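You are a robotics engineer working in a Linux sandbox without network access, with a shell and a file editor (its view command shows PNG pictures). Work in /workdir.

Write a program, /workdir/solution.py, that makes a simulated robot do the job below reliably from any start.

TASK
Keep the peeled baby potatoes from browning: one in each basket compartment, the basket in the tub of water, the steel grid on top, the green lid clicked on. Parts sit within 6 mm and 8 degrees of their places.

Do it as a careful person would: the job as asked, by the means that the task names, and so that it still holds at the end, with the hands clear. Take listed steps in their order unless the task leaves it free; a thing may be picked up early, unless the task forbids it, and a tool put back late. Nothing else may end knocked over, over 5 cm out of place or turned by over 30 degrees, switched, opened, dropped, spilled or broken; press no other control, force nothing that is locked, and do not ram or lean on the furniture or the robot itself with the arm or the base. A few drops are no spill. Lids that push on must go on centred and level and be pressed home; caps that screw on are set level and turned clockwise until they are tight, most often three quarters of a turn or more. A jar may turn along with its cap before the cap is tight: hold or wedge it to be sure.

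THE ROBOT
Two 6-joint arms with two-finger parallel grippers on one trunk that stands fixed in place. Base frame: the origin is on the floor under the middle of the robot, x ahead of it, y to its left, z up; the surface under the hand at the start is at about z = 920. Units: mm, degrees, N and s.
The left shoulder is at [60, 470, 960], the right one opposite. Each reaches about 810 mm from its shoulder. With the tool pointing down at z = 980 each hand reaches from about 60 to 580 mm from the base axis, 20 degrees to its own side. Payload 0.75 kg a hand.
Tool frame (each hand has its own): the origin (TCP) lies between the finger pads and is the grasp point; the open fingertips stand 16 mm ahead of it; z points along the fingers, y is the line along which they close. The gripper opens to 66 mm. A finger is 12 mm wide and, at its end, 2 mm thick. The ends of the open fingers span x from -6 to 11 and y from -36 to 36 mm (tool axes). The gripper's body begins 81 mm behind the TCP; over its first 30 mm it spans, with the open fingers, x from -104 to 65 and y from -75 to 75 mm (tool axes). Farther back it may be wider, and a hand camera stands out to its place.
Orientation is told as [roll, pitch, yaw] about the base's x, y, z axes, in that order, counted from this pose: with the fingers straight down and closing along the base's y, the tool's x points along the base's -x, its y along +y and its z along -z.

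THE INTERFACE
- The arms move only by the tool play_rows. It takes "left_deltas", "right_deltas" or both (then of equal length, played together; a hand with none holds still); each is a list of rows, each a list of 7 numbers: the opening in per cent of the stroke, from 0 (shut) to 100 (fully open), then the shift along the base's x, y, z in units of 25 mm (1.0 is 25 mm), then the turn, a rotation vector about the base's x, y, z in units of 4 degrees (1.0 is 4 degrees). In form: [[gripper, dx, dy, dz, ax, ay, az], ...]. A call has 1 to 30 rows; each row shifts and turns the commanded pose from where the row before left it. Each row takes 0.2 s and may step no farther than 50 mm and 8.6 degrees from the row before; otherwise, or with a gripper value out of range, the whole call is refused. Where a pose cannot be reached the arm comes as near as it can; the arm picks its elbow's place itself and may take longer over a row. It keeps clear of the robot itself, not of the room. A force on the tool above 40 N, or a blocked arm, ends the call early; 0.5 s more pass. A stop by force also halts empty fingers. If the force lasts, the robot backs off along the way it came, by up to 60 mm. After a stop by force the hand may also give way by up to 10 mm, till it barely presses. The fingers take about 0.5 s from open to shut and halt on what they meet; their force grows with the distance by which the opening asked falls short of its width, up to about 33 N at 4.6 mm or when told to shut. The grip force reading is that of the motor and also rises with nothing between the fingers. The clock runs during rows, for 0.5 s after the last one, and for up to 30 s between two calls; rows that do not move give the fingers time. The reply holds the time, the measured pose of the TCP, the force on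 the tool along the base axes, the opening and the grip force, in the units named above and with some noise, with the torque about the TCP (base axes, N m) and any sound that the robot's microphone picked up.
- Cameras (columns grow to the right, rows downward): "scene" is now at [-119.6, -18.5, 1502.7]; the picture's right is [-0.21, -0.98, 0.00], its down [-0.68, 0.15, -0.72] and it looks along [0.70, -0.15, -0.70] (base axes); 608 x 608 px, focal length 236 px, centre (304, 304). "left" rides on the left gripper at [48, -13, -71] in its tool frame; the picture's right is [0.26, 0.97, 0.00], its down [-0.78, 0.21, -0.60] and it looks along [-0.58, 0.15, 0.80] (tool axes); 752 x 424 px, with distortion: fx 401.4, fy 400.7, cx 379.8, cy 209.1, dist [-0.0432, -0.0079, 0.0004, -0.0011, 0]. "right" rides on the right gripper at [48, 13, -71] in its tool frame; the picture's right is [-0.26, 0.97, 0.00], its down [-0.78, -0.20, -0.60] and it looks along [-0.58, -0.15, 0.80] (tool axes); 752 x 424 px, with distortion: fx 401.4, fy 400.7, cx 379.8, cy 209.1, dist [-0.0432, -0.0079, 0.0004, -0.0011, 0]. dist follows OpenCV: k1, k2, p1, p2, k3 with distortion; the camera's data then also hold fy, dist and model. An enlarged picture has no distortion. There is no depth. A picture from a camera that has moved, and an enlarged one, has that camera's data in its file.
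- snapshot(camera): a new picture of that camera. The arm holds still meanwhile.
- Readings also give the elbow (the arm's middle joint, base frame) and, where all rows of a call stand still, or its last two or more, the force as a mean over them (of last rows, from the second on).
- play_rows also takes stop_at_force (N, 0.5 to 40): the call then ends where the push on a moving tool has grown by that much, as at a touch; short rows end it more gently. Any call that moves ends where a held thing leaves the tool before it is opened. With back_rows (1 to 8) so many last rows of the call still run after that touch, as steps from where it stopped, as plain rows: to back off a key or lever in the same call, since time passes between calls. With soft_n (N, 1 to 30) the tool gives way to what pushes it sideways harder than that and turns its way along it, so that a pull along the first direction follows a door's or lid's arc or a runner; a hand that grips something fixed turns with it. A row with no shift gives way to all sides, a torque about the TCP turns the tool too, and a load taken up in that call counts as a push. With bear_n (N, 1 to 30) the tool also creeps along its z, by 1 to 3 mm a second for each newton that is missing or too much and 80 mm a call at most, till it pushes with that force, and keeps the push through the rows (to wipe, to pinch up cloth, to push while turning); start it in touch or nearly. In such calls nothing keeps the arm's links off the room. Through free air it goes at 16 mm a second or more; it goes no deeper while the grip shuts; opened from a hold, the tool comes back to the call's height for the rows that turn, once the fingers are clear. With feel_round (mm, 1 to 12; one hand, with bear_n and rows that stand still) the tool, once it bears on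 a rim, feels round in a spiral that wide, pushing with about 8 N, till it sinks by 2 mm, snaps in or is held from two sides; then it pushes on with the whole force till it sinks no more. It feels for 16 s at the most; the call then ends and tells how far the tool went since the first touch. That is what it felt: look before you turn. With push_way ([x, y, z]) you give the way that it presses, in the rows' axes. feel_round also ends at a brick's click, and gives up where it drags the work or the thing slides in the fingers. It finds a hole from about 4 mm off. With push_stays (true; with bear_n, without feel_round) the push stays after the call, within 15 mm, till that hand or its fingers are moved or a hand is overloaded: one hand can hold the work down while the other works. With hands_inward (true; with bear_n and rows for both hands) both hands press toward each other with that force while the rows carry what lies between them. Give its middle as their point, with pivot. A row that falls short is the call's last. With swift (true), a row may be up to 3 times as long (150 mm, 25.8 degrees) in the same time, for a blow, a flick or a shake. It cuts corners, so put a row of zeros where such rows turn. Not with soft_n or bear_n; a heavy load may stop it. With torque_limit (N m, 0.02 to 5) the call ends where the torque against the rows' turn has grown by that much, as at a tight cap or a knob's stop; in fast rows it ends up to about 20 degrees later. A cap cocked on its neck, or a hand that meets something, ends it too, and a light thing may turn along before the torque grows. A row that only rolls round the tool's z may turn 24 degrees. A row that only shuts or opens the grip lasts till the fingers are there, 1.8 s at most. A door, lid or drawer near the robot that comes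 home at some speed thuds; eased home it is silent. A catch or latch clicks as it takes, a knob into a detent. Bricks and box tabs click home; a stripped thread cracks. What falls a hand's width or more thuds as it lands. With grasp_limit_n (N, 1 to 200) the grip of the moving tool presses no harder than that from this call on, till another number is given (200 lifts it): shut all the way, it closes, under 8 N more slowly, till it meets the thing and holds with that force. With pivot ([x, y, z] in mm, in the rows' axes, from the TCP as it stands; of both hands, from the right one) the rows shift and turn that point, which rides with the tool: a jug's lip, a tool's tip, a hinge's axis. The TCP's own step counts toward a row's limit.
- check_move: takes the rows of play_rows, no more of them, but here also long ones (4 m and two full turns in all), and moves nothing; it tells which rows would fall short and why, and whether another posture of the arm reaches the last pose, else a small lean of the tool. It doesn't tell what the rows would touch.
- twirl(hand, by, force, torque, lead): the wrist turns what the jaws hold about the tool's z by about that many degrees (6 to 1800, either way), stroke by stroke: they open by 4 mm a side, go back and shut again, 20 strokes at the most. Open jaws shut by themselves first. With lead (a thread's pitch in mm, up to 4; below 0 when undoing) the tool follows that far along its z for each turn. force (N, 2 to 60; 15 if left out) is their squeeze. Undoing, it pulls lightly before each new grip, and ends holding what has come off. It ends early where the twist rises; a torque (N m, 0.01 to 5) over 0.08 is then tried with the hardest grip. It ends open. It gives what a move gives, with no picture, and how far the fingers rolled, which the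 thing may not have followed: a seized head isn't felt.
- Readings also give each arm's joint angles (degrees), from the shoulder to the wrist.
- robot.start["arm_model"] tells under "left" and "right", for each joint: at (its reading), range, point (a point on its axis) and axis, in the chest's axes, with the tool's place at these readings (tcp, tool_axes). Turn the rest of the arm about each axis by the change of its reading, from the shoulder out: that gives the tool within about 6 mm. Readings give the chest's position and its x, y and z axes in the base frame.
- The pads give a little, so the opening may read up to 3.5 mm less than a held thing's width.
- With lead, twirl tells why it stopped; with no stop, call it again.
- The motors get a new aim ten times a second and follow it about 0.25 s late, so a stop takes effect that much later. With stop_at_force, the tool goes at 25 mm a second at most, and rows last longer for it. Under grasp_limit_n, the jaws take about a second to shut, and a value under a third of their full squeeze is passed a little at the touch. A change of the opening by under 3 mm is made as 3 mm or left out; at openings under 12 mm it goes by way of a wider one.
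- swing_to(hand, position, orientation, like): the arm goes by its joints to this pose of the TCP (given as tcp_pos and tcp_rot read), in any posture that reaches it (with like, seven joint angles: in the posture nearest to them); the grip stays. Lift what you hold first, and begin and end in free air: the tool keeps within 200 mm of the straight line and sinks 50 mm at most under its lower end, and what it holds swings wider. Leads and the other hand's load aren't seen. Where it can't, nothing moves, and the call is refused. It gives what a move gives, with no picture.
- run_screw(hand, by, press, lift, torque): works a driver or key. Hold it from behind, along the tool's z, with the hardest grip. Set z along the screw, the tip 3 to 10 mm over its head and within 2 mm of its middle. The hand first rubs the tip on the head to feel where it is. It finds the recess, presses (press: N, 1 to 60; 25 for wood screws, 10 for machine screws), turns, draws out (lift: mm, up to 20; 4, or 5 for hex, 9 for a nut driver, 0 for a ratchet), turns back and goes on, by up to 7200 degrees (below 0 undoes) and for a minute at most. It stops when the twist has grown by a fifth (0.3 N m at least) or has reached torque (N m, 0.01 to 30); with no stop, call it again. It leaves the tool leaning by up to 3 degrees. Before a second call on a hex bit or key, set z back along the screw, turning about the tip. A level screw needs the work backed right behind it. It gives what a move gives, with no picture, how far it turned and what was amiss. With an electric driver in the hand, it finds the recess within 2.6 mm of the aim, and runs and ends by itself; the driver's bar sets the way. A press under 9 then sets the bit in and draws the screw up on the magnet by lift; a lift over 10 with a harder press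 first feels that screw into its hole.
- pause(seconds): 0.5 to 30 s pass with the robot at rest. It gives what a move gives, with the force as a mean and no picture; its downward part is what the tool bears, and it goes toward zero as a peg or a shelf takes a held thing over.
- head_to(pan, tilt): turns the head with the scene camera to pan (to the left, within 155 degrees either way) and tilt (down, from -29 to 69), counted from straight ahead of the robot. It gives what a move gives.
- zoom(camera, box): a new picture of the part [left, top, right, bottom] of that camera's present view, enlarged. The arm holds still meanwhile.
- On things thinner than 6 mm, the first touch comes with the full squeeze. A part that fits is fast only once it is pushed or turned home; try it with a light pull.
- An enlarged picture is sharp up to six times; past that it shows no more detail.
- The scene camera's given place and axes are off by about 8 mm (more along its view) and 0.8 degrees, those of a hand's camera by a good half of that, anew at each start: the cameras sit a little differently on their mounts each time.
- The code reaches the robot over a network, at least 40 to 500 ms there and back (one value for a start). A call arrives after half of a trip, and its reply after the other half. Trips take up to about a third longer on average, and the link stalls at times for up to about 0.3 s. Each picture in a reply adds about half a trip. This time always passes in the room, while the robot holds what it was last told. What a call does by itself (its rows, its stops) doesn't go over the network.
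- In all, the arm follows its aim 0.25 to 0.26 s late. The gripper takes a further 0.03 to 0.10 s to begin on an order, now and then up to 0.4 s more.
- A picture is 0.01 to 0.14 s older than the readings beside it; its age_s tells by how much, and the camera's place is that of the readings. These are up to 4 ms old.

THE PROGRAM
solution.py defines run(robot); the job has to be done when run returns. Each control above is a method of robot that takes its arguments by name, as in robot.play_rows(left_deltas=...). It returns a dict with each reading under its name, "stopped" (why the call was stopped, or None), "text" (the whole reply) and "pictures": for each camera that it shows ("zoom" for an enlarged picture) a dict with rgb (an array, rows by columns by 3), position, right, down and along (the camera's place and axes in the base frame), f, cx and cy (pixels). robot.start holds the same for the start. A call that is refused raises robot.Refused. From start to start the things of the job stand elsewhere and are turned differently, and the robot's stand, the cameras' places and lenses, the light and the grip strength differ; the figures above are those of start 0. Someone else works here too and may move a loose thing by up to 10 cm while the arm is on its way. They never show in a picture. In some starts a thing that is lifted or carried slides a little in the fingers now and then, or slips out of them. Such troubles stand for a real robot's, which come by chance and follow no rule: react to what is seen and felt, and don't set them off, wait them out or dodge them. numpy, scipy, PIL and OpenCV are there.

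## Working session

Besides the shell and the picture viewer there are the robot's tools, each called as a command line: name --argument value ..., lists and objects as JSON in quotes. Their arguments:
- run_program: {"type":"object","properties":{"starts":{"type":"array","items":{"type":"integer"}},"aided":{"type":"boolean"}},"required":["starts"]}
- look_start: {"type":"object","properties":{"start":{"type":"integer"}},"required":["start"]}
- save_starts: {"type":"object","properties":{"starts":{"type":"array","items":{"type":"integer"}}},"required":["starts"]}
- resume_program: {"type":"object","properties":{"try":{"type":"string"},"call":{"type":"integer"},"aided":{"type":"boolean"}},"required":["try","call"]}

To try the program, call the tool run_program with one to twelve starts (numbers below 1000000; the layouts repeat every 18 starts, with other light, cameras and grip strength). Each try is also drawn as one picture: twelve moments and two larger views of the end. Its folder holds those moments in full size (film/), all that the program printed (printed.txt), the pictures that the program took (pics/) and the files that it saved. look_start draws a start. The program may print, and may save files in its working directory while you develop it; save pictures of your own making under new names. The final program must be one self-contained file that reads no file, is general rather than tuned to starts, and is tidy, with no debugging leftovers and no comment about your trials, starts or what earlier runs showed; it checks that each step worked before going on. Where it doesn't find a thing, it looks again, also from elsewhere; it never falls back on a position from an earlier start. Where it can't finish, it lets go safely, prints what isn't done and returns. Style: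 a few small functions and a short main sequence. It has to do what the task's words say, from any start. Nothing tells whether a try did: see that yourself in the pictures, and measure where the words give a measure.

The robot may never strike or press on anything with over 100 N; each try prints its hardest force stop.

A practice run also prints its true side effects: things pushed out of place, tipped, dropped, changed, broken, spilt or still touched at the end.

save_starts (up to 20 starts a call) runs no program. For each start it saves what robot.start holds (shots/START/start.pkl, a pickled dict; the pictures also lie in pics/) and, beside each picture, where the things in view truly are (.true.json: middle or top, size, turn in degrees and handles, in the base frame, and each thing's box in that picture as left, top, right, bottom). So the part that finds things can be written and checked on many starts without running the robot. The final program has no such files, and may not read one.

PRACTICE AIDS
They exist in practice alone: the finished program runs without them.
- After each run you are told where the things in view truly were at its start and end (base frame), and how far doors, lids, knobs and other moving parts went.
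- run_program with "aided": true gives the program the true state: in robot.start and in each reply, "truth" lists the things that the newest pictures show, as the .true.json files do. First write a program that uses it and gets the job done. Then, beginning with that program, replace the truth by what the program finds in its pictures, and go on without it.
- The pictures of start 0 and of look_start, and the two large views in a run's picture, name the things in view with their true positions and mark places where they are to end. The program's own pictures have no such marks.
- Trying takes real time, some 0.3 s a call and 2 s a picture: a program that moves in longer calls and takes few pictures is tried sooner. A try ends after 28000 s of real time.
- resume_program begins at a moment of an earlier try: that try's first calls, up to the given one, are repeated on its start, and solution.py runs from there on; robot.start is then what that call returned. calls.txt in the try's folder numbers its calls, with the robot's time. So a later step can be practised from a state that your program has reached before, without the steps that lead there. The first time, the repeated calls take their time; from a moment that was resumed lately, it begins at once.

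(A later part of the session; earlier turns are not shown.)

```bash
cd /workdir; ls; ls runs; wc -l src/*.py; cat build.sh; ls runs/007_start0; ls runs/007_start0/pics | tail -20
```

```text
build.sh
dev.py
kin0.py
lib0.py
lib1.py
mont.py
pics
runs
shots
solution.py
src
start0
t1.py
t10.py
t11.py
t12.py
t13.py
t14.py
t2.py
t3.py
t4.py
t5.py
t6.py
t7.py
t8.py
t9.py
tmp
vis0.py
002_start1
003_start0
004_start0
005_start0
005_start11
005_start7
006_start1
006_start12
006_start15
006_start17
006_start23
006_start26
006_start29
006_start38
006_start4
006_start45
006_start50
006_start67
007_start0
  148 src/a_geom.py
  250 src/b_vision.py
   94 src/c_arm.py
   51 src/collect.py
  200 src/d_cell.py
  126 src/e_plan.py
  167 src/f_job.py
   54 src/z_debug.py
   21 src/z_test.py
 1111 total
#!/bin/bash
cd /workdir; cat src/[a-g]_*.py "$@" > solution.py; python3 -c "import ast;ast.parse(open('solution.py').read())"
calls.txt
film
film.png
log.txt
pics
printed.txt
solution.py
266_zoom.json
266_zoom.png
280_left.json
280_left.png
282_zoom.json
282_zoom.png
287_right.json
287_right.png
309_zoom.json
309_zoom.png
318_zoom.json
318_zoom.png
328_zoom.json
328_zoom.png
348_right.json
348_right.png
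352_right.json
352_right.png
354_zoom.json
354_zoom.png
```

```bash
cd /workdir; cat src/a_geom.py src/b_vision.py
```

```text
from collections import namedtuple

import cv2
import numpy as np
from scipy.ndimage import binary_fill_holes
from scipy.optimize import least_squares
from scipy.spatial.transform import Rotation

UP = np.array([0.0, 0.0, 1.0])
TABLE = 920.0


class Trouble(Exception):
    """A step did not work; the caller looks again and retries."""


# ---------------------------------------------------------------- poses

def frame(place=(0, 0, 0), axes=np.eye(3)):
    place, axes = np.asarray(place, float), np.asarray(axes, float)
    pose = np.zeros(np.broadcast_shapes(place.shape[:-1], axes.shape[:-2]) + (4, 4))
    pose[..., :3, :3], pose[..., :3, 3], pose[..., 3, 3] = axes, place, 1
    return pose


def spin(vector):
    return Rotation.from_rotvec(vector, degrees=True).as_matrix()


def about(axis, angle):
    """Rotation matrices about the base axis number 0, 1 or 2."""
    c, s = np.cos(np.radians(angle)), np.sin(np.radians(angle))
    axes = np.zeros(np.shape(angle) + (3, 3))
    i, j = (axis + 1) % 3, (axis + 2) % 3
    axes[..., axis, axis] = 1
    axes[..., i, i], axes[..., i, j], axes[..., j, i], axes[..., j, j] = c, -s, s, c
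    return axes


def apply(pose, points):
    """Points (n, 3) carried by one pose or by a stack of poses."""
    return points @ pose[..., :3, :3].swapaxes(-1, -2) + (pose[..., None, :3, 3] if pose.ndim > 2 else pose[:3, 3])


def nudge(pose, step):
    """The pose shifted by step[:3] and turned about its own origin by step[3:]."""
    return frame(pose[:3, 3] + step[:3], spin(step[3:]) @ pose[:3, :3])


def shifted(pose, shift):
    return frame(pose[..., :3, 3] + shift, pose[..., :3, :3])


def gap(a, b):
    """The step that takes pose b to pose a."""
    turn = Rotation.from_matrix(a[..., :3, :3] @ b[..., :3, :3].swapaxes(-1, -2))
    return np.concatenate([a[..., :3, 3] - b[..., :3, 3], turn.as_rotvec(degrees=True)], -1)


def norm(vector):
    return np.linalg.norm(vector, axis=-1)


def heading(vector):
    return np.degrees(np.arctan2(vector[..., 1], vector[..., 0]))


def tilt(pose):
    return np.degrees(np.arccos(np.clip(pose[2, 2], -1, 1)))


def combinations(*ranges):
    return np.stack(np.meshgrid(*ranges, indexing="ij"), -1).reshape(-1, len(ranges)).astype(float)


inverse = np.linalg.inv


# ---------------------------------------------------------------- arm geometry

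SHOULDER = {"left": np.array([60.0, 470.0, 960.0]), "right": np.array([60.0, -470.0, 960.0])}
UPPER_ARM, FOREARM, HAND, ELBOW_CRANK = 305.9, 300.0, 200.0, 11.25
JOINT_LOW = np.array([-100, -60, 28, -120, 15, -170.0])
JOINT_HIGH = np.array([100, 65, 150, 120, 120, 170.0])
DOWN = np.diag([-1.0, 1.0, -1.0])


def tool_axes(bearing, lean, roll=0.0, sideways=0.0):
    """Fingers leaning from straight down toward a bearing; roll 180 puts the camera on top."""
    return about(2, bearing) @ about(1, -np.asarray(lean)) @ about(0, sideways) @ about(2, roll) @ DOWN


def links(side, q):
    """Elbow, wrist, forearm axes and tool pose at joint angles q."""
    base = about(2, q[..., 0])
    elbow = SHOULDER[side] + UPPER_ARM * (base @ about(1, q[..., 1] + ELBOW_CRANK))[..., 2]
    forearm = base @ about(1, q[..., 1] + q[..., 2]) @ about(2, q[..., 3])
    wrist = elbow + FOREARM * forearm[..., 2]
    axes = forearm @ about(1, q[..., 4]) @ about(2, q[..., 5])
    return elbow, wrist, forearm, frame(wrist + HAND * axes[..., 2], axes)


def forward(side, q):
    return links(side, q)[3]


def joints(side, pose):
    """Joint angles for tool poses; out of reach, the elbow comes out straight."""
    wrist = pose[..., :3, 3] - HAND * pose[..., :3, 2] - SHOULDER[side]
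    reach = norm(wrist)
    bend = np.arccos(np.clip((reach ** 2 - UPPER_ARM ** 2 - FOREARM ** 2) / (2 * UPPER_ARM * FOREARM), -1, 1))
    pitch = np.arccos(wrist[..., 2] / reach) - np.arctan2(FOREARM * np.sin(bend), UPPER_ARM + FOREARM * np.cos(bend))
    m = (about(2, heading(wrist)) @ about(1, np.degrees(pitch + bend))).swapaxes(-1, -2) @ pose[..., :3, :3]
    q = np.degrees(np.stack([np.arctan2(wrist[..., 1], wrist[..., 0]), pitch, bend,
                             np.arctan2(m[..., 1, 2], m[..., 0, 2]), np.arccos(np.clip(m[..., 2, 2], -1, 1)),
                             np.arctan2(m[..., 2, 1], -m[..., 2, 0])], -1))
    return q + [0, -ELBOW_CRANK, ELBOW_CRANK, 0, 0, 0]


def joint_margin(q):
    return np.minimum(q - JOINT_LOW, JOINT_HIGH - q).min(-1)


def gravity_load(side, q):
    """Rough torque of the arm's own weight on each joint (N m)."""
    elbow, wrist, forearm, tool = links(side, q)
    shoulder, pitch_axis = SHOULDER[side], about(2, q[..., 0])[..., 1]
    hand = wrist + 85 * tool[..., :3, 2] - 17 * tool[..., :3, 0]

    def torque(pivot, axis, masses):
        return sum((np.cross(place - pivot, -9.81e-3 * mass * UP) * axis).sum(-1) for mass, place in masses)

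    masses = [(0.8, 0.3 * shoulder + 0.7 * elbow), (0.75, 0.45 * elbow + 0.55 * wrist), (0.8, hand)]
    return np.stack([0 * q[..., 0], torque(shoulder, pitch_axis, masses), torque(elbow, pitch_axis, masses[1:]),
                     torque(wrist, forearm[..., 2], masses[2:]), torque(wrist, forearm[..., 1], masses[2:]),
                     torque(wrist, tool[..., :3, 2], masses[2:])], -1)


def hand_pieces(opening):
    """Convex pieces of the hand as points in the tool frame: fingers, rail, camera, bracket, housing, wrist."""
    def box(xs, ys, zs):
        return combinations(*(np.linspace(a, b, 2 + int((b - a) / 40)) for a, b in (xs, ys, zs)))

    finger = np.array([[x, opening / 2 + y, 16 - back] for back in (0, 6, 12, 18, 24, 31, 39, 48, 58, 70, 83)
                       for x in (-5.5 - 0.13 * back, 5.5 + 0.22 * back) for y in (0.1 * back, 2 + 0.44 * min(back, 55))])
    return [finger, finger * [1, -1, 1], box((-36, 36), (-75, 75), (-111, -81)), box((40, 65), (-26, 26), (-104, -76)),
            box((-80, -36), (-24, 24), (-160, -118)), box((-114, -72), (-24, 24), (-135, -93)),
            box((-36, 36), (-42, 42), (-230, -111))]


# ---------------------------------------------------------------- pictures

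def picture_pose(picture):
    axes = np.column_stack([picture[name] for name in ("right", "down", "along")])
    return frame(picture["position"], Rotation.from_matrix(axes).as_matrix())


class View:
    """A picture, with the best known pose of the camera that took it."""

    def __init__(self, picture, pose):
        self.pose, self.told = pose, picture_pose(picture)
        self.focal = np.array([picture["f"], picture.get("fy", picture["f"])])
        self.centre = np.array([picture["cx"], picture["cy"]]) - 0.5
        self.dist = np.array(picture.get("dist", np.zeros(5)), float)
        self.clear = np.pad(np.ones(np.subtract(picture["rgb"].shape[:2], 8), np.uint8), 4)
        red, green, blue = np.moveaxis(picture["rgb"].astype(np.float32), 2, 0)
        self.channels = {"green": np.maximum(green - red, -10), "steel": blue / 2, "dark": -red - green, "lit": green / 2,
                         "yellow": green - blue - 1.5 * abs(red - green), "glare": np.minimum(red, green)}

    def project(self, points):
        local = (points - self.pose[:3, 3]) @ self.pose[:3, :3]
        x, y = np.moveaxis(local[..., :2] / np.maximum(local[..., 2:], 1), -1, 0)
        k1, k2, p1, p2, k3 = self.dist
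        r = np.minimum(x * x + y * y, 2)
        return np.stack([x * k + 2 * p1 * x * y + p2 * (r + 2 * x * x),
                         y * k + p1 * (r + 2 * y * y) + 2 * p2 * x * y], -1) * self.focal + self.centre

    def rays(self, pixels):
        flat = cv2.undistortPoints(((pixels - self.centre) / self.focal).reshape(-1, 1, 2), np.eye(3), self.dist)
        rays = np.c_[flat[:, 0], np.ones(len(flat))] @ self.pose[:3, :3].T
        return rays / norm(rays)[:, None]

    def on_level(self, pixels, height):
        rays = self.rays(pixels)
        return self.pose[:3, 3] + rays * (height - self.pose[2, 3]) / np.minimum(rays[:, 2:], -1e-3)

    def scale(self, points):
        """Pixels to the millimetre at these points."""
        return self.focal[0] / np.maximum((points - self.pose[:3, 3]) @ self.pose[:3, 2], 1)

    def hide(self, corners):
        """Marks the part of the picture that a convex body covers."""
        corners = corners[(corners - self.pose[:3, 3]) @ self.pose[:3, 2] > 12]
        if len(corners) > 2:
            cv2.fillConvexPoly(self.clear, cv2.convexHull(self.project(corners).clip(-4e3, 4e3).astype(np.int32)), 0)

    def shows(self, pixels):
        x, y = np.moveaxis(np.clip(pixels, 0, np.subtract(self.clear.shape[::-1], 1)).astype(int), -1, 0)
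        return self.clear[y, x] > 0

    def blurred(self, channel, blur):
        key = channel, round(max(blur, 0.7), 1)
        if key not in self.channels:
            self.channels[key] = cv2.GaussianBlur(self.channels[channel], (0, 0), key[1])
        return self.channels[key]


def sample(image, pixels):
    return cv2.remap(image, pixels.astype(np.float32), None, cv2.INTER_CUBIC, borderMode=cv2.BORDER_REPLICATE)


# ---------------------------------------------------------------- shapes of the parts (origin: middle of the underside)

def circle(radius, height, count):
    return about(2, np.linspace(0, 360, count, endpoint=False))[..., 0] * radius + height * UP


def ring(radii, heights, channel, count=120, solid=False):
    """A ring that stands out in a channel; of a solid disc only the outer edge does."""
    corners = np.stack([circle(r, z, count) for r in radii for z in heights], 1)
    return Band(corners, np.cross(UP, circle(1, 0, count)), channel, solid)


def dividers():
    along = np.repeat(circle(1, 0, 4), 16, 0)
    middle = along * np.tile(np.linspace(12, 66, 16), 4)[:, None] + BASKET_RIM * UP
    return Band(np.stack([middle + np.cross(along, UP) * half for half in (-1.5, 1.5)], 1), along, "lit", False)


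Band = namedtuple("Band", "corners tangents channel solid")
Shape = namedtuple("Shape", "bands least_match height tubes grip_height grip_width")
BASKET_RIM, BASKET_FLOOR, TUB_FLOOR, LID_PLUG = 49.6, 4.0, 4.0, 7.0
SHAPES = {
    "basket": Shape([ring((69, 73), (44.6, BASKET_RIM), "green"), ring((68.8, 72.8), (0.5, 5.6), "green"), dividers(),
                     *[ring((r - 2, r + 2), (0.5, BASKET_FLOOR), "green", 60) for r in (24, 40, 56)],
                     ring((5.2,), (86,), "lit", 20, True)], 0.17, 86, [(-99, 73, 50), (-99, 7, 86)], 74, 14),
    "grid": Shape([ring((66.1, 68.7), (2.3, 3), "steel"), ring((38.1, 40.7), (2.3, 3), "steel", 60),
                   ring((9.1, 12.7), (28,), "steel", 30)], 0.3, 28, [(-99, 69, 3), (-99, 13, 28)], 19, 26),
    "tub": Shape([ring((78.3, 81.2), (100,), "dark"), ring((78.4,), (59.8,), "steel", 120, True),
                  ring((78.4,), (4,), "steel", 120, True)], 0.2, 100, [(78, 82, 100)], None, None),
    "lid": Shape([ring((85,), (8, 10), "green", 120, True), ring((14,), (36,), "lit", 30, True)], 0.4, 36, [(-99, 85, 11), (-99, 16, 36)], 25, 32),
}
POTATO = np.array([25.0, 19.0, 17.0])


# ---------------------------------------------------------------- finding round parts

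def likely_places(view, bands, places, count):
    """The few of these places at which a level part best explains the picture."""
    score = np.zeros(len(places))
    blur = 1.5 * view.scale(places.mean(0))
    for band in bands[:2]:
        middle = band.corners.mean(1)[::len(band.corners) // 30]
        outward = middle * [1, 1, 0] / norm(middle[:, :2])[:, None]
        for part in np.array_split(np.arange(len(places)), len(places) // 10000 + 1):
            pixels = [view.project(places[part, None] + middle + outward * step) for step in (-6, 0, 6)]
            inner, on, outer = (sample(view.blurred(band.channel, blur), p) for p in pixels)
            contrast = inner - outer if band.solid else on - np.maximum(inner, outer)
            score[part] += (np.clip(contrast, -2, 8) * view.shows(pixels[1])).mean(1)
    found = []
    for _ in range(count):
        found.append((score.max(), places[score.argmax()]))
        score[norm((places - found[-1][1])[:, :2]) < 25] = -np.inf
    return found


def places_round(centre, reach, lifts=(0,)):
    across = [np.arange(-r, r + 1, 3.0) for r in np.broadcast_to(reach, 2)]
    return centre + np.stack(np.meshgrid(*across, lifts), -1).reshape(-1, 3)


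def band_offsets(view, band, pose, reach):
    """How far each piece of a band lies from where the pose puts it: points, normals, pixels, weights."""
    corners = apply(pose, band.corners)
    points, pixels = corners.mean(1), view.project(corners)
    middle = pixels.mean(1)
    way = view.project(points + band.tangents @ pose[:3, :3].T) - view.project(points)
    normal = way[:, ::-1] * [1, -1] / (norm(way)[:, None] + 1e-9)
    sides = np.einsum("nkj,nj->nk", pixels - middle[:, None], normal)
    step = max(0.5, reach / 16)
    shifts, half = np.arange(-reach, reach + step / 2, step), max(1, step)

    def level(offset):
        return sample(view.blurred(band.channel, step), middle[:, None] + normal[:, None] * (offset[:, None] + shifts)[..., None])

    rise = level(sides.min(1) + half) - level(sides.min(1) - half)
    fall = level(sides.max(1) - half) - level(sides.max(1) + half)
    score = rise if band.solid else 0.6 * np.minimum(rise, fall) + 0.2 * (rise + fall)
    peaks = (score[:, 1:-1] >= score[:, :-2]) & (score[:, 1:-1] >= score[:, 2:])
    strength = score[:, 1:-1] * peaks
    best = (strength * (1 - 0.4 * (shifts[1:-1] / reach) ** 2)).argmax(1)
    before, at, after = (score[np.arange(len(best)), best + k] for k in range(3))
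    offset = shifts[best + 1] + step * np.clip((before - after) / np.minimum(before - 2 * at + after, -1e-6) / 2, -1, 1)
    weight = np.clip((strength[np.arange(len(best)), best] - 4) / 8, 0, 1)
    return points, normal, offset, weight * view.shows(middle), view.shows(middle)


def refine(view, name, guess, spread, reach=6.0):
    """Fits a part's pose to its edges. Spread is the guess's uncertainty, reach the search width in mm."""
    pose, bands = guess, SHAPES[name].bands
    prior = np.diag(np.array([*spread[:5], spread[5] if name == "basket" else 1e-3], float) ** -2)
    for width in np.geomspace(max(reach * view.scale(guess[:3, 3]), 4), 3, 6):
        points, normal, offset, weight, seen = map(np.concatenate, zip(*[band_offsets(view, b, pose, width) for b in bands]))
        local, pixels = apply(inverse(pose), points), view.project(points)
        slope = np.stack([((view.project(apply(nudge(pose, e / 100), local)) - pixels) * normal).sum(1) * 100 for e in np.eye(6)], 1)
        step = np.zeros(6)
        for tolerance in np.geomspace(width, max(0.5, width / 6), 8):
            trust = weight / (1 + ((offset - slope @ step) / tolerance) ** 2) ** 2 / max(tolerance, 1) ** 2
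            information = slope.T @ (trust[:, None] * slope)
            step = np.linalg.solve(information + prior, slope.T @ (trust * offset) - prior @ gap(pose, guess))
        pose = nudge(pose, step)
    bell = np.exp(-(offset - slope @ step) ** 2 / 6.5)
    agreement = np.minimum(2 * weight, 1) * (2 * bell ** 4 - bell)
    return Sighting(view, pose, information, agreement.sum() / max(seen.sum(), 0.35 * len(seen)))


Sighting = namedtuple("Sighting", "view pose information match")
ON_TABLE, ANYHOW = [20, 20, 0.5, 0.2, 0.2, 5], [20, 20, 20, 6, 6, 5]


def sight(view, name, guess, spread, reach=0, lifts=(0,)):
    """Fits a part at a guess and within reach of it; None if the picture does not bear it out."""
    shape = SHAPES[name]
    starts = [guess[:3, 3]]
    if reach:
        starts.append(likely_places(view, shape.bands, places_round(guess[:3, 3], reach, lifts), 1)[0][1])
    best = max((refine(view, name, frame(place, guess[:3, :3]), spread) for place in starts), key=lambda s: s.match)
    return best if best.match > shape.least_match else None


def any_turn(sighting):
    """The basket's sighting, with the turn of its dividers found afresh."""
    turned = (nudge(sighting.pose, [0, 0, 0, 0, 0, turn]) for turn in range(-40, 50, 10))
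    return max((refine(sighting.view, "basket", pose, ANYHOW, 3) for pose in turned), key=lambda s: s.match)


def scatter(name, sighting):
    """Covariance of a sighted pose."""
    floor = np.array([0.4, 0.4, 0.4, 0.15, 0.15, 0.4 if name == "basket" else 1e3])
    information = sighting.information if name == "basket" else np.pad(sighting.information[:5, :5], (0, 1))
    return 4 * inverse(information + 1e-5 * np.eye(6)) + np.diag(floor ** 2)


def whitener(covariance):
    return np.linalg.cholesky(inverse(covariance)).T


# ---------------------------------------------------------------- finding potatoes

Potato = namedtuple("Potato", "pose outlines match")


def potato_masks(view):
    """Pale yellow areas, with and without the white glare that adjoins them."""
    yellow = ((view.blurred("yellow", 1) > 14) & (view.blurred("lit", 1) > 45)).astype(np.uint8)
    yellow = cv2.morphologyEx(yellow, cv2.MORPH_OPEN, np.ones((3, 3)))
    masks = yellow | (view.blurred("glare", 1) > 232), cv2.morphologyEx(yellow, cv2.MORPH_CLOSE, np.ones((9, 9)))
    return [binary_fill_holes(mask).astype(np.uint8) for mask in masks], yellow


def outline_misfit(x, outline):
    axes = about(2, x[3]) / (POTATO * x[4])
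    eye, rays = (outline[0] - x[:3]) @ axes, outline[1] @ axes
    return (norm(np.cross(eye, rays)) / norm(rays) - 1) * POTATO[1]


def fit_potato(place, outlines, height_spread=4.0):
    """The lying potato whose outline fits the rays seen from one or more places."""
    def misfit(x):
        return np.concatenate([np.arctan(outline_misfit(x, outline) / 2) for outline in outlines]
                              + [[(x[2] - place[2]) / height_spread, (x[4] - 1) / 0.08]])

    x = min((least_squares(misfit, [*place, turn, 1], x_scale=[1, 1, 1, 10, 0.05], max_nfev=25) for turn in (0, 60, 120)),
            key=lambda result: result.cost).x
    match = min(np.mean(abs(outline_misfit(x, outline)) < 2.5) for outline in outlines) * (0.82 < x[4] < 1.25)
    return Potato(frame(x[:3], about(2, x[3])), outlines, match)


def find_potatoes(view, wanted, height=TABLE + 21):
    """Potato-sized, potato-shaped blobs at places for which wanted(place) holds."""
    found = []
    masks, yellow = potato_masks(view)
    for mask in masks:
        depth = cv2.distanceTransform(mask, cv2.DIST_L2, 5)
        border = np.argwhere((depth > 0) & (depth < 1.2))[:, ::-1]
        border = border[view.shows(border)]
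        while depth.max() > 4:
            radius, pixel = float(depth.max()), np.array(np.unravel_index(depth.argmax(), depth.shape)[::-1])
            cv2.circle(depth, tuple(map(int, pixel)), int(1.6 * radius), 0, -1)
            place, near = view.on_level(pixel, height)[0], border[norm(border - pixel) < 1.9 * radius]
            coloured = sample(yellow, (pixel + circle(0.8 * radius, 0, 24)[:, :2])[None]).mean() > 0.2
            if (coloured and 14 < radius / view.scale(place) < 26 and len(near) > 3 * radius and wanted(place)
                    and all(norm(place - other.pose[:3, 3]) > 28 for other in found)):
                near = near[np.argsort(heading(near - pixel))][np.linspace(0, len(near) - 1, 48).astype(int)]
                found += [p for p in [fit_potato(place, [(view.pose[:3, 3], view.rays(near))])] if p.match > 0.6]
    return found
```

```bash
cd /workdir; cat src/c_arm.py src/d_cell.py
```

```text
# ---------------------------------------------------------------- one arm

ROW_UNITS = np.array([25, 25, 25, 4, 4, 4])
FULL_OPENING = 66.0
# Joint offsets, joint give under load, camera mount, shift of the shoulder.
ERROR_SPREAD = np.r_[[2.5] * 6, 1e-3, 0.15, 0.3, 1, 1, 1, [5] * 3, [0.5] * 3, 12, 12]


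class Arm:
    """An arm, with a model of how its true pose differs from its readings."""

    def __init__(self, robot, side):
        self.robot, self.side = robot, side
        self.errors, self.opening, self.heard = np.zeros(len(ERROR_SPREAD)), FULL_OPENING, ""
        self.mount = inverse(self.note(robot.start)) @ picture_pose(robot.start["pictures"][side])
        self.aim = self.q

    def note(self, reply):
        turn = Rotation.from_euler("xyz", reply[self.side + "_tcp_rot"], degrees=True).as_matrix()
        told = frame(reply[self.side + "_tcp_pos"], turn @ DOWN)
        self.q, self.width = joints(self.side, told), reply[self.side + "_width"]
        return told

    def joint_errors(self, q, errors):
        return errors[:6] + errors[6:12] * gravity_load(self.side, q)

    def pose_at(self, q, errors=None):
        errors = self.errors if errors is None else errors
        return shifted(forward(self.side, q + self.joint_errors(q, errors)), [*errors[18:], 0])

    def joints_for(self, pose):
        q = joints(self.side, shifted(pose, [*-self.errors[18:], 0]))
        return q - self.joint_errors(q - self.joint_errors(q, self.errors), self.errors)

    def camera_pose(self, told, errors=None):
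        errors = self.errors if errors is None else errors
        return self.pose_at(joints(self.side, told @ inverse(self.mount)), errors) @ nudge(self.mount, errors[12:18])

    @property
    def pose(self):
        return self.pose_at(self.q)

    def play(self, aims, rest=0, **options):
        """Moves the aim through these joint angles, a row or more for each."""
        poses = forward(self.side, np.array([self.aim, *aims]))
        steps = []
        for step in gap(poses[1:], poses[:-1]):
            count = 1 + int(max(norm(step[:3]) / 40, norm(step[3:]) / 8))
            steps += [step / count] * count
        rows = [[100 * self.opening / FULL_OPENING, *map(float, step / ROW_UNITS)] for step in steps + [np.zeros(6)] * rest]
        for first in range(0, len(rows), 30):
            reply = self.robot.play_rows(**{self.side + "_deltas": rows[first:first + 30]}, **options)
            self.note(reply)
            self.heard += reply["text"]
            if reply["stopped"]:
                self.aim = self.q
                raise Trouble(f"the {self.side} arm stopped: {reply['stopped']}")
        self.aim = aims[-1]

    def grip(self, opening, **options):
        self.opening = float(np.clip(opening, 0, FULL_OPENING))
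        self.play([self.aim], 2, **options)

    def follow(self, path):
        """Runs through joint angles in one go, keeping the lead that the aim has over the arm."""
        self.play(list(path + np.clip(self.aim - self.q, -3, 3)), 2)

    def steer(self, goal, last_goal=None, rows=1):
        """One step toward a goal that also makes up for most of the present miss."""
        q = self.joints_for(goal)
        last = q if last_goal is None else self.joints_for(last_goal)
        aim = q + np.clip(self.aim - last + 0.7 * (last - self.q), -7, 7)
        self.play(list(np.linspace(self.aim, aim, rows + 1)[1:]), 1)

    def settle(self, goal, tolerance=1.0):
        for _ in range(8):
            miss = gap(goal, self.pose)
            if max(norm(miss[:3]), 1.2 * norm(miss[3:])) < tolerance:
                break
            self.steer(goal)

    def glide(self, goal, stride=12.0):
        """A straight line in short corrected steps."""
        start = last = self.pose
        way = gap(goal, start)
        count = 1 + int(max(norm(way[:3]), 2.5 * norm(way[3:])) / stride)
        for k in range(1, count + 1):
            point = nudge(start, way * k / count)
            self.steer(point, last, 1 + int(stride / 15))
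            last = point
            if norm(gap(point, self.pose)[:3]) > 12 + stride / 2:
                raise Trouble(f"the {self.side} hand met something")


# ---------------------------------------------------------------- the workplace as seen

TILES = [(np.array([440.0, y, TABLE]), 330) for y in (200, -300)]
PARKED = {side: frame([300, 1.1 * SHOULDER[side][1], TABLE + 240], DOWN) for side in SHOULDER}


class Cell:
    """The robot's arms and cameras, and where the parts were last seen."""

    def __init__(self, robot):
        self.robot = robot
        self.arms = {side: Arm(robot, side) for side in SHOULDER}
        self.scene_picture, self.scene_error = robot.start["pictures"]["scene"], np.eye(4)
        self.parts, self.potatoes, self.rejected = {}, [], []

    def view(self, picture, pose):
        view = View(picture, pose)
        for arm in self.arms.values():
            for piece in hand_pieces(arm.width):
                view.hide(apply(arm.pose, piece))
        return view

    def zoom(self, point, reach):
        """The scene camera's enlarged picture of the place round a point."""
        pose = self.scene_error @ picture_pose(self.scene_picture)
        scene = View(self.scene_picture, pose)
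        size, half = np.array(scene.clear.shape[::-1]), min(reach * scene.scale(point), 200)
        middle = np.clip(scene.project(point), half + 1, size - half - 1)
        picture = self.robot.zoom(camera="scene", box=np.r_[middle - half, middle + half].tolist())["pictures"]["zoom"]
        return self.view(picture, self.scene_error @ picture_pose(picture))

    def snapshot(self, arm):
        picture = self.robot.snapshot(camera=arm.side)["pictures"][arm.side]
        return self.view(picture, arm.camera_pose(picture_pose(picture)))

    def place_of(self, name):
        return self.parts[name][:3, 3]


def upright(pose, height):
    return frame([*pose[:2, 3], height], about(2, heading(pose[:, 0])))


def search_table(cell, name, tiles, heights=(TABLE,)):
    """Looks over the whole table for a part, then closely at the likeliest places."""
    places = np.concatenate([places_round(np.array([450, -80, z]), (260, 620)) for z in heights])
    for other, pose in cell.parts.items():
        places = places[(other == name) | (norm(places[:, :2] - pose[:2, 3]) > 110) | (places[:, 2] > TABLE + 30)]
    ranked = [found for view in tiles
              for found in likely_places(view, SHAPES[name].bands, places[view.shows(view.project(places))], 3)]
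    for _, place in sorted(ranked, key=lambda found: -found[0])[:4]:
        sighting = sight(cell.zoom(place + 40 * UP, 125), name, frame(place), ANYHOW, 24, (-15, 0, 15))
        if sighting:
            return any_turn(sighting) if name == "basket" else sighting
    raise Trouble(f"the {name} is not to be seen")


def level_scene_camera(cell, sightings):
    """Corrects the scene camera's height and tilt so that the parts stand level on the table."""
    eye = frame(cell.scene_picture["position"])

    def correction(x):
        return nudge(eye, np.r_[0, 0, x, 0]) @ inverse(eye)

    def misfit(x):
        poses = {name: correction(x) @ sighting.pose for name, sighting in sightings.items()}
        return np.concatenate([whitener(scatter(name, sightings[name])[2:5, 2:5])
                               @ [pose[2, 3] - TABLE, *np.degrees([-pose[1, 2], pose[0, 2]])]
                               for name, pose in poses.items()] + [x / [10, 1, 1]])

    change = correction(least_squares(misfit, np.zeros(3), loss="soft_l1").x)
    cell.scene_error = change @ cell.scene_error
    for name, sighting in sightings.items():
        sighting.view.pose = change @ sighting.view.pose
        cell.parts[name] = refine(sighting.view, name, upright(change @ sighting.pose, TABLE), ON_TABLE).pose


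def survey(cell):
    tiles, sightings = [cell.zoom(*tile) for tile in TILES], {}
    for name in ("grid", "basket", "lid", "tub"):
        sightings[name] = search_table(cell, name, tiles)
        cell.parts[name] = sightings[name].pose
    level_scene_camera(cell, sightings)


def look_again(cell, name):
    """Brings a part's pose up to date with the scene camera."""
    guess = cell.parts[name]
    view = cell.zoom(guess[:3, 3] + 40 * UP, 125)
    sighting = sight(view, name, guess, ANYHOW, 30)
    if not sighting:
        park(cell)
        sighting = search_table(cell, name, [cell.zoom(*tile) for tile in TILES])
    pose = sighting.pose
    if name == "tub" or tilt(pose) < 1 and abs(pose[2, 3] - TABLE) < 4:
        pose = refine(sighting.view, name, upright(pose, TABLE), ON_TABLE).pose
    cell.parts[name] = pose
    return norm(pose[:3, 3] - guess[:3, 3])


# ---------------------------------------------------------------- keeping clear

def obstacles(cell, but=None):
    """Upright tubes (x, y, inner radius, outer radius, top) round everything that is known."""
    tubes = []
    for name, pose in cell.parts.items():
        if name != but:
            tubes += [(*pose[:2, 3], inner, outer, pose[2, 3] + top) for inner, outer, top in SHAPES[name].tubes]
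    return tubes + [(*(potato.pose[:2, 3] + end * potato.pose[:2, 0]), -99, 18, potato.pose[2, 3] + 18)
                    for potato in cell.potatoes for end in (-7, 7) if potato is not but]


def clearance(points, tubes, far_side, floor=TABLE + 5):
    """Least distance of points (..., n, 3) from the tubes, the table and whatever stands beyond far_side."""
    x, y, z = np.moveaxis(points, -1, 0)
    least = np.minimum(z - floor, np.maximum(np.asarray(far_side)[..., None] - x, z - TABLE - 160))
    for cx, cy, inner, outer, top in tubes:
        r = np.hypot(x - cx, y - cy)
        least = np.minimum(least, np.maximum(np.maximum(r - outer, inner - r), z - top))
    return least.min(-1)


def hand_points(opening):
    return np.concatenate(hand_pieces(opening))


def swing(cell, arm, goal, load=np.zeros((0, 3))):
    """By the joints to a pose in free air, rising on the way as far as the things below require."""
    start, end = arm.q, arm.joints_for(goal)
    count = 3 + int(max(abs((end - start) / [4, 3, 4, 7, 6, 7]).max(), norm(goal[:3, 3] - arm.pose[:3, 3]) / 20))
    share = (1 - np.cos(np.linspace(0, np.pi, count + 1)))[:, None] / 4 + np.linspace(0, 0.5, count + 1)[:, None]
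    arch = np.sqrt(np.sin(np.pi * share).clip(0)) * [0, -1, 0, 0, 0, 0]
    paths = start + (end - start) * share + np.arange(0, 26, 2)[:, None, None] * arch
    points = apply(arm.pose_at(paths), np.r_[hand_points(arm.opening), load])
    tubes = [(x, y, -99, outer, top) for x, y, _, outer, top in obstacles(cell)]
    room = clearance(points, tubes, max(cell.place_of("tub")[0], min(goal[0, 3], arm.pose[0, 3]) - 80) + 170)
    wanted = np.minimum(30, np.minimum(room[0, 0] + 150 * share[:, 0], room[0, -1] + 150 * (1 - share[:, 0])) - 1)
    arm.follow(paths[np.minimum(room - wanted, 0).min(1).argmax(), 1:])


def park(cell, *arms):
    for arm in arms or cell.arms.values():
        if norm(gap(PARKED[arm.side], arm.pose)[:3]) > 50:
            swing(cell, arm, PARKED[arm.side])


# ---------------------------------------------------------------- calibrating the arms

def viewpoint(arm, point, distance, turn, lean, roll):
    """A reachable pose, high above the table, from which the hand's camera looks at a point."""
    bearing = heading(point - SHOULDER[arm.side]) + turn
    for more_lean, farther in combinations(range(0, 50, 5), (0, 40)):
        axes = tool_axes(bearing, lean + more_lean, roll)
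        camera = frame(axes=axes) @ arm.mount
        pose = frame(point - (distance + farther) * camera[:3, 2] - camera[:3, 3], axes)
        if joint_margin(arm.joints_for(pose)) > 2 and apply(pose, hand_points(FULL_OPENING))[:, 2].min() > TABLE + 135:
            return pose
    return None


TOURS = {"left": [("basket", 280, 0, 5, -90), ("basket", 280, 0, 0, 0), ("basket", 280, 0, 10, 90),
                  ("basket", 280, -20, 25, 180), ("grid", 280, -20, 45, 180), ("grid", 300, 0, 20, 110)],
         "right": [("lid", 300, 0, 5, -90), ("lid", 280, 0, 0, 0), ("lid", 300, 0, 10, 90),
                   ("lid", 280, 20, 25, 180), ("tub", 300, 20, 45, 180), ("grid", 320, -20, 55, 180)]}


def fit_errors(cell, arm, sightings):
    weighted = [(cell.parts[name], sighting, whitener(scatter(name, sighting))) for name, sighting in sightings]

    def misfit(errors):
        return np.concatenate([weight @ gap(seen.view.pose @ inverse(arm.camera_pose(seen.view.told, errors)) @ pose, seen.pose)
                               for pose, seen, weight in weighted] + [errors / ERROR_SPREAD])

    result = least_squares(misfit, arm.errors, loss="cauchy", f_scale=3, x_scale=ERROR_SPREAD)
    arm.errors = result.x
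    return int(np.sum(norm(result.fun[:-len(ERROR_SPREAD)].reshape(-1, 6)) < 4))


def calibrate(cell, arm):
    """Looks at the parts from several sides to learn where the hand and its camera truly are."""
    for _ in range(3):
        sightings, agreeing, arm.errors = [], 0, 0 * arm.errors
        for target, *angles in TOURS[arm.side]:
            pose = viewpoint(arm, cell.place_of(target) + SHAPES[target].height / 2 * UP, *angles)
            if pose is None:
                continue
            swing(cell, arm, pose)
            view = cell.snapshot(arm)
            for name, guess in cell.parts.items():
                rim = apply(guess, SHAPES[name].bands[0].corners.mean(1))
                if view.shows(view.project(rim)).mean() > 0.55 and norm(guess[:3, 3] - view.pose[:3, 3]) < 450:
                    sightings += [(name, seen) for seen in [sight(view, name, guess, ANYHOW, 60, (-20, 0, 20))] if seen]
            agreeing = fit_errors(cell, arm, sightings)
        park(cell, arm)
        moves = [look_again(cell, name) for name in sorted({name for name, _ in sightings})]
        if agreeing >= 5 and max(moves) < 2:
            return
    raise Trouble(f"the {arm.side} arm could not be calibrated")
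```

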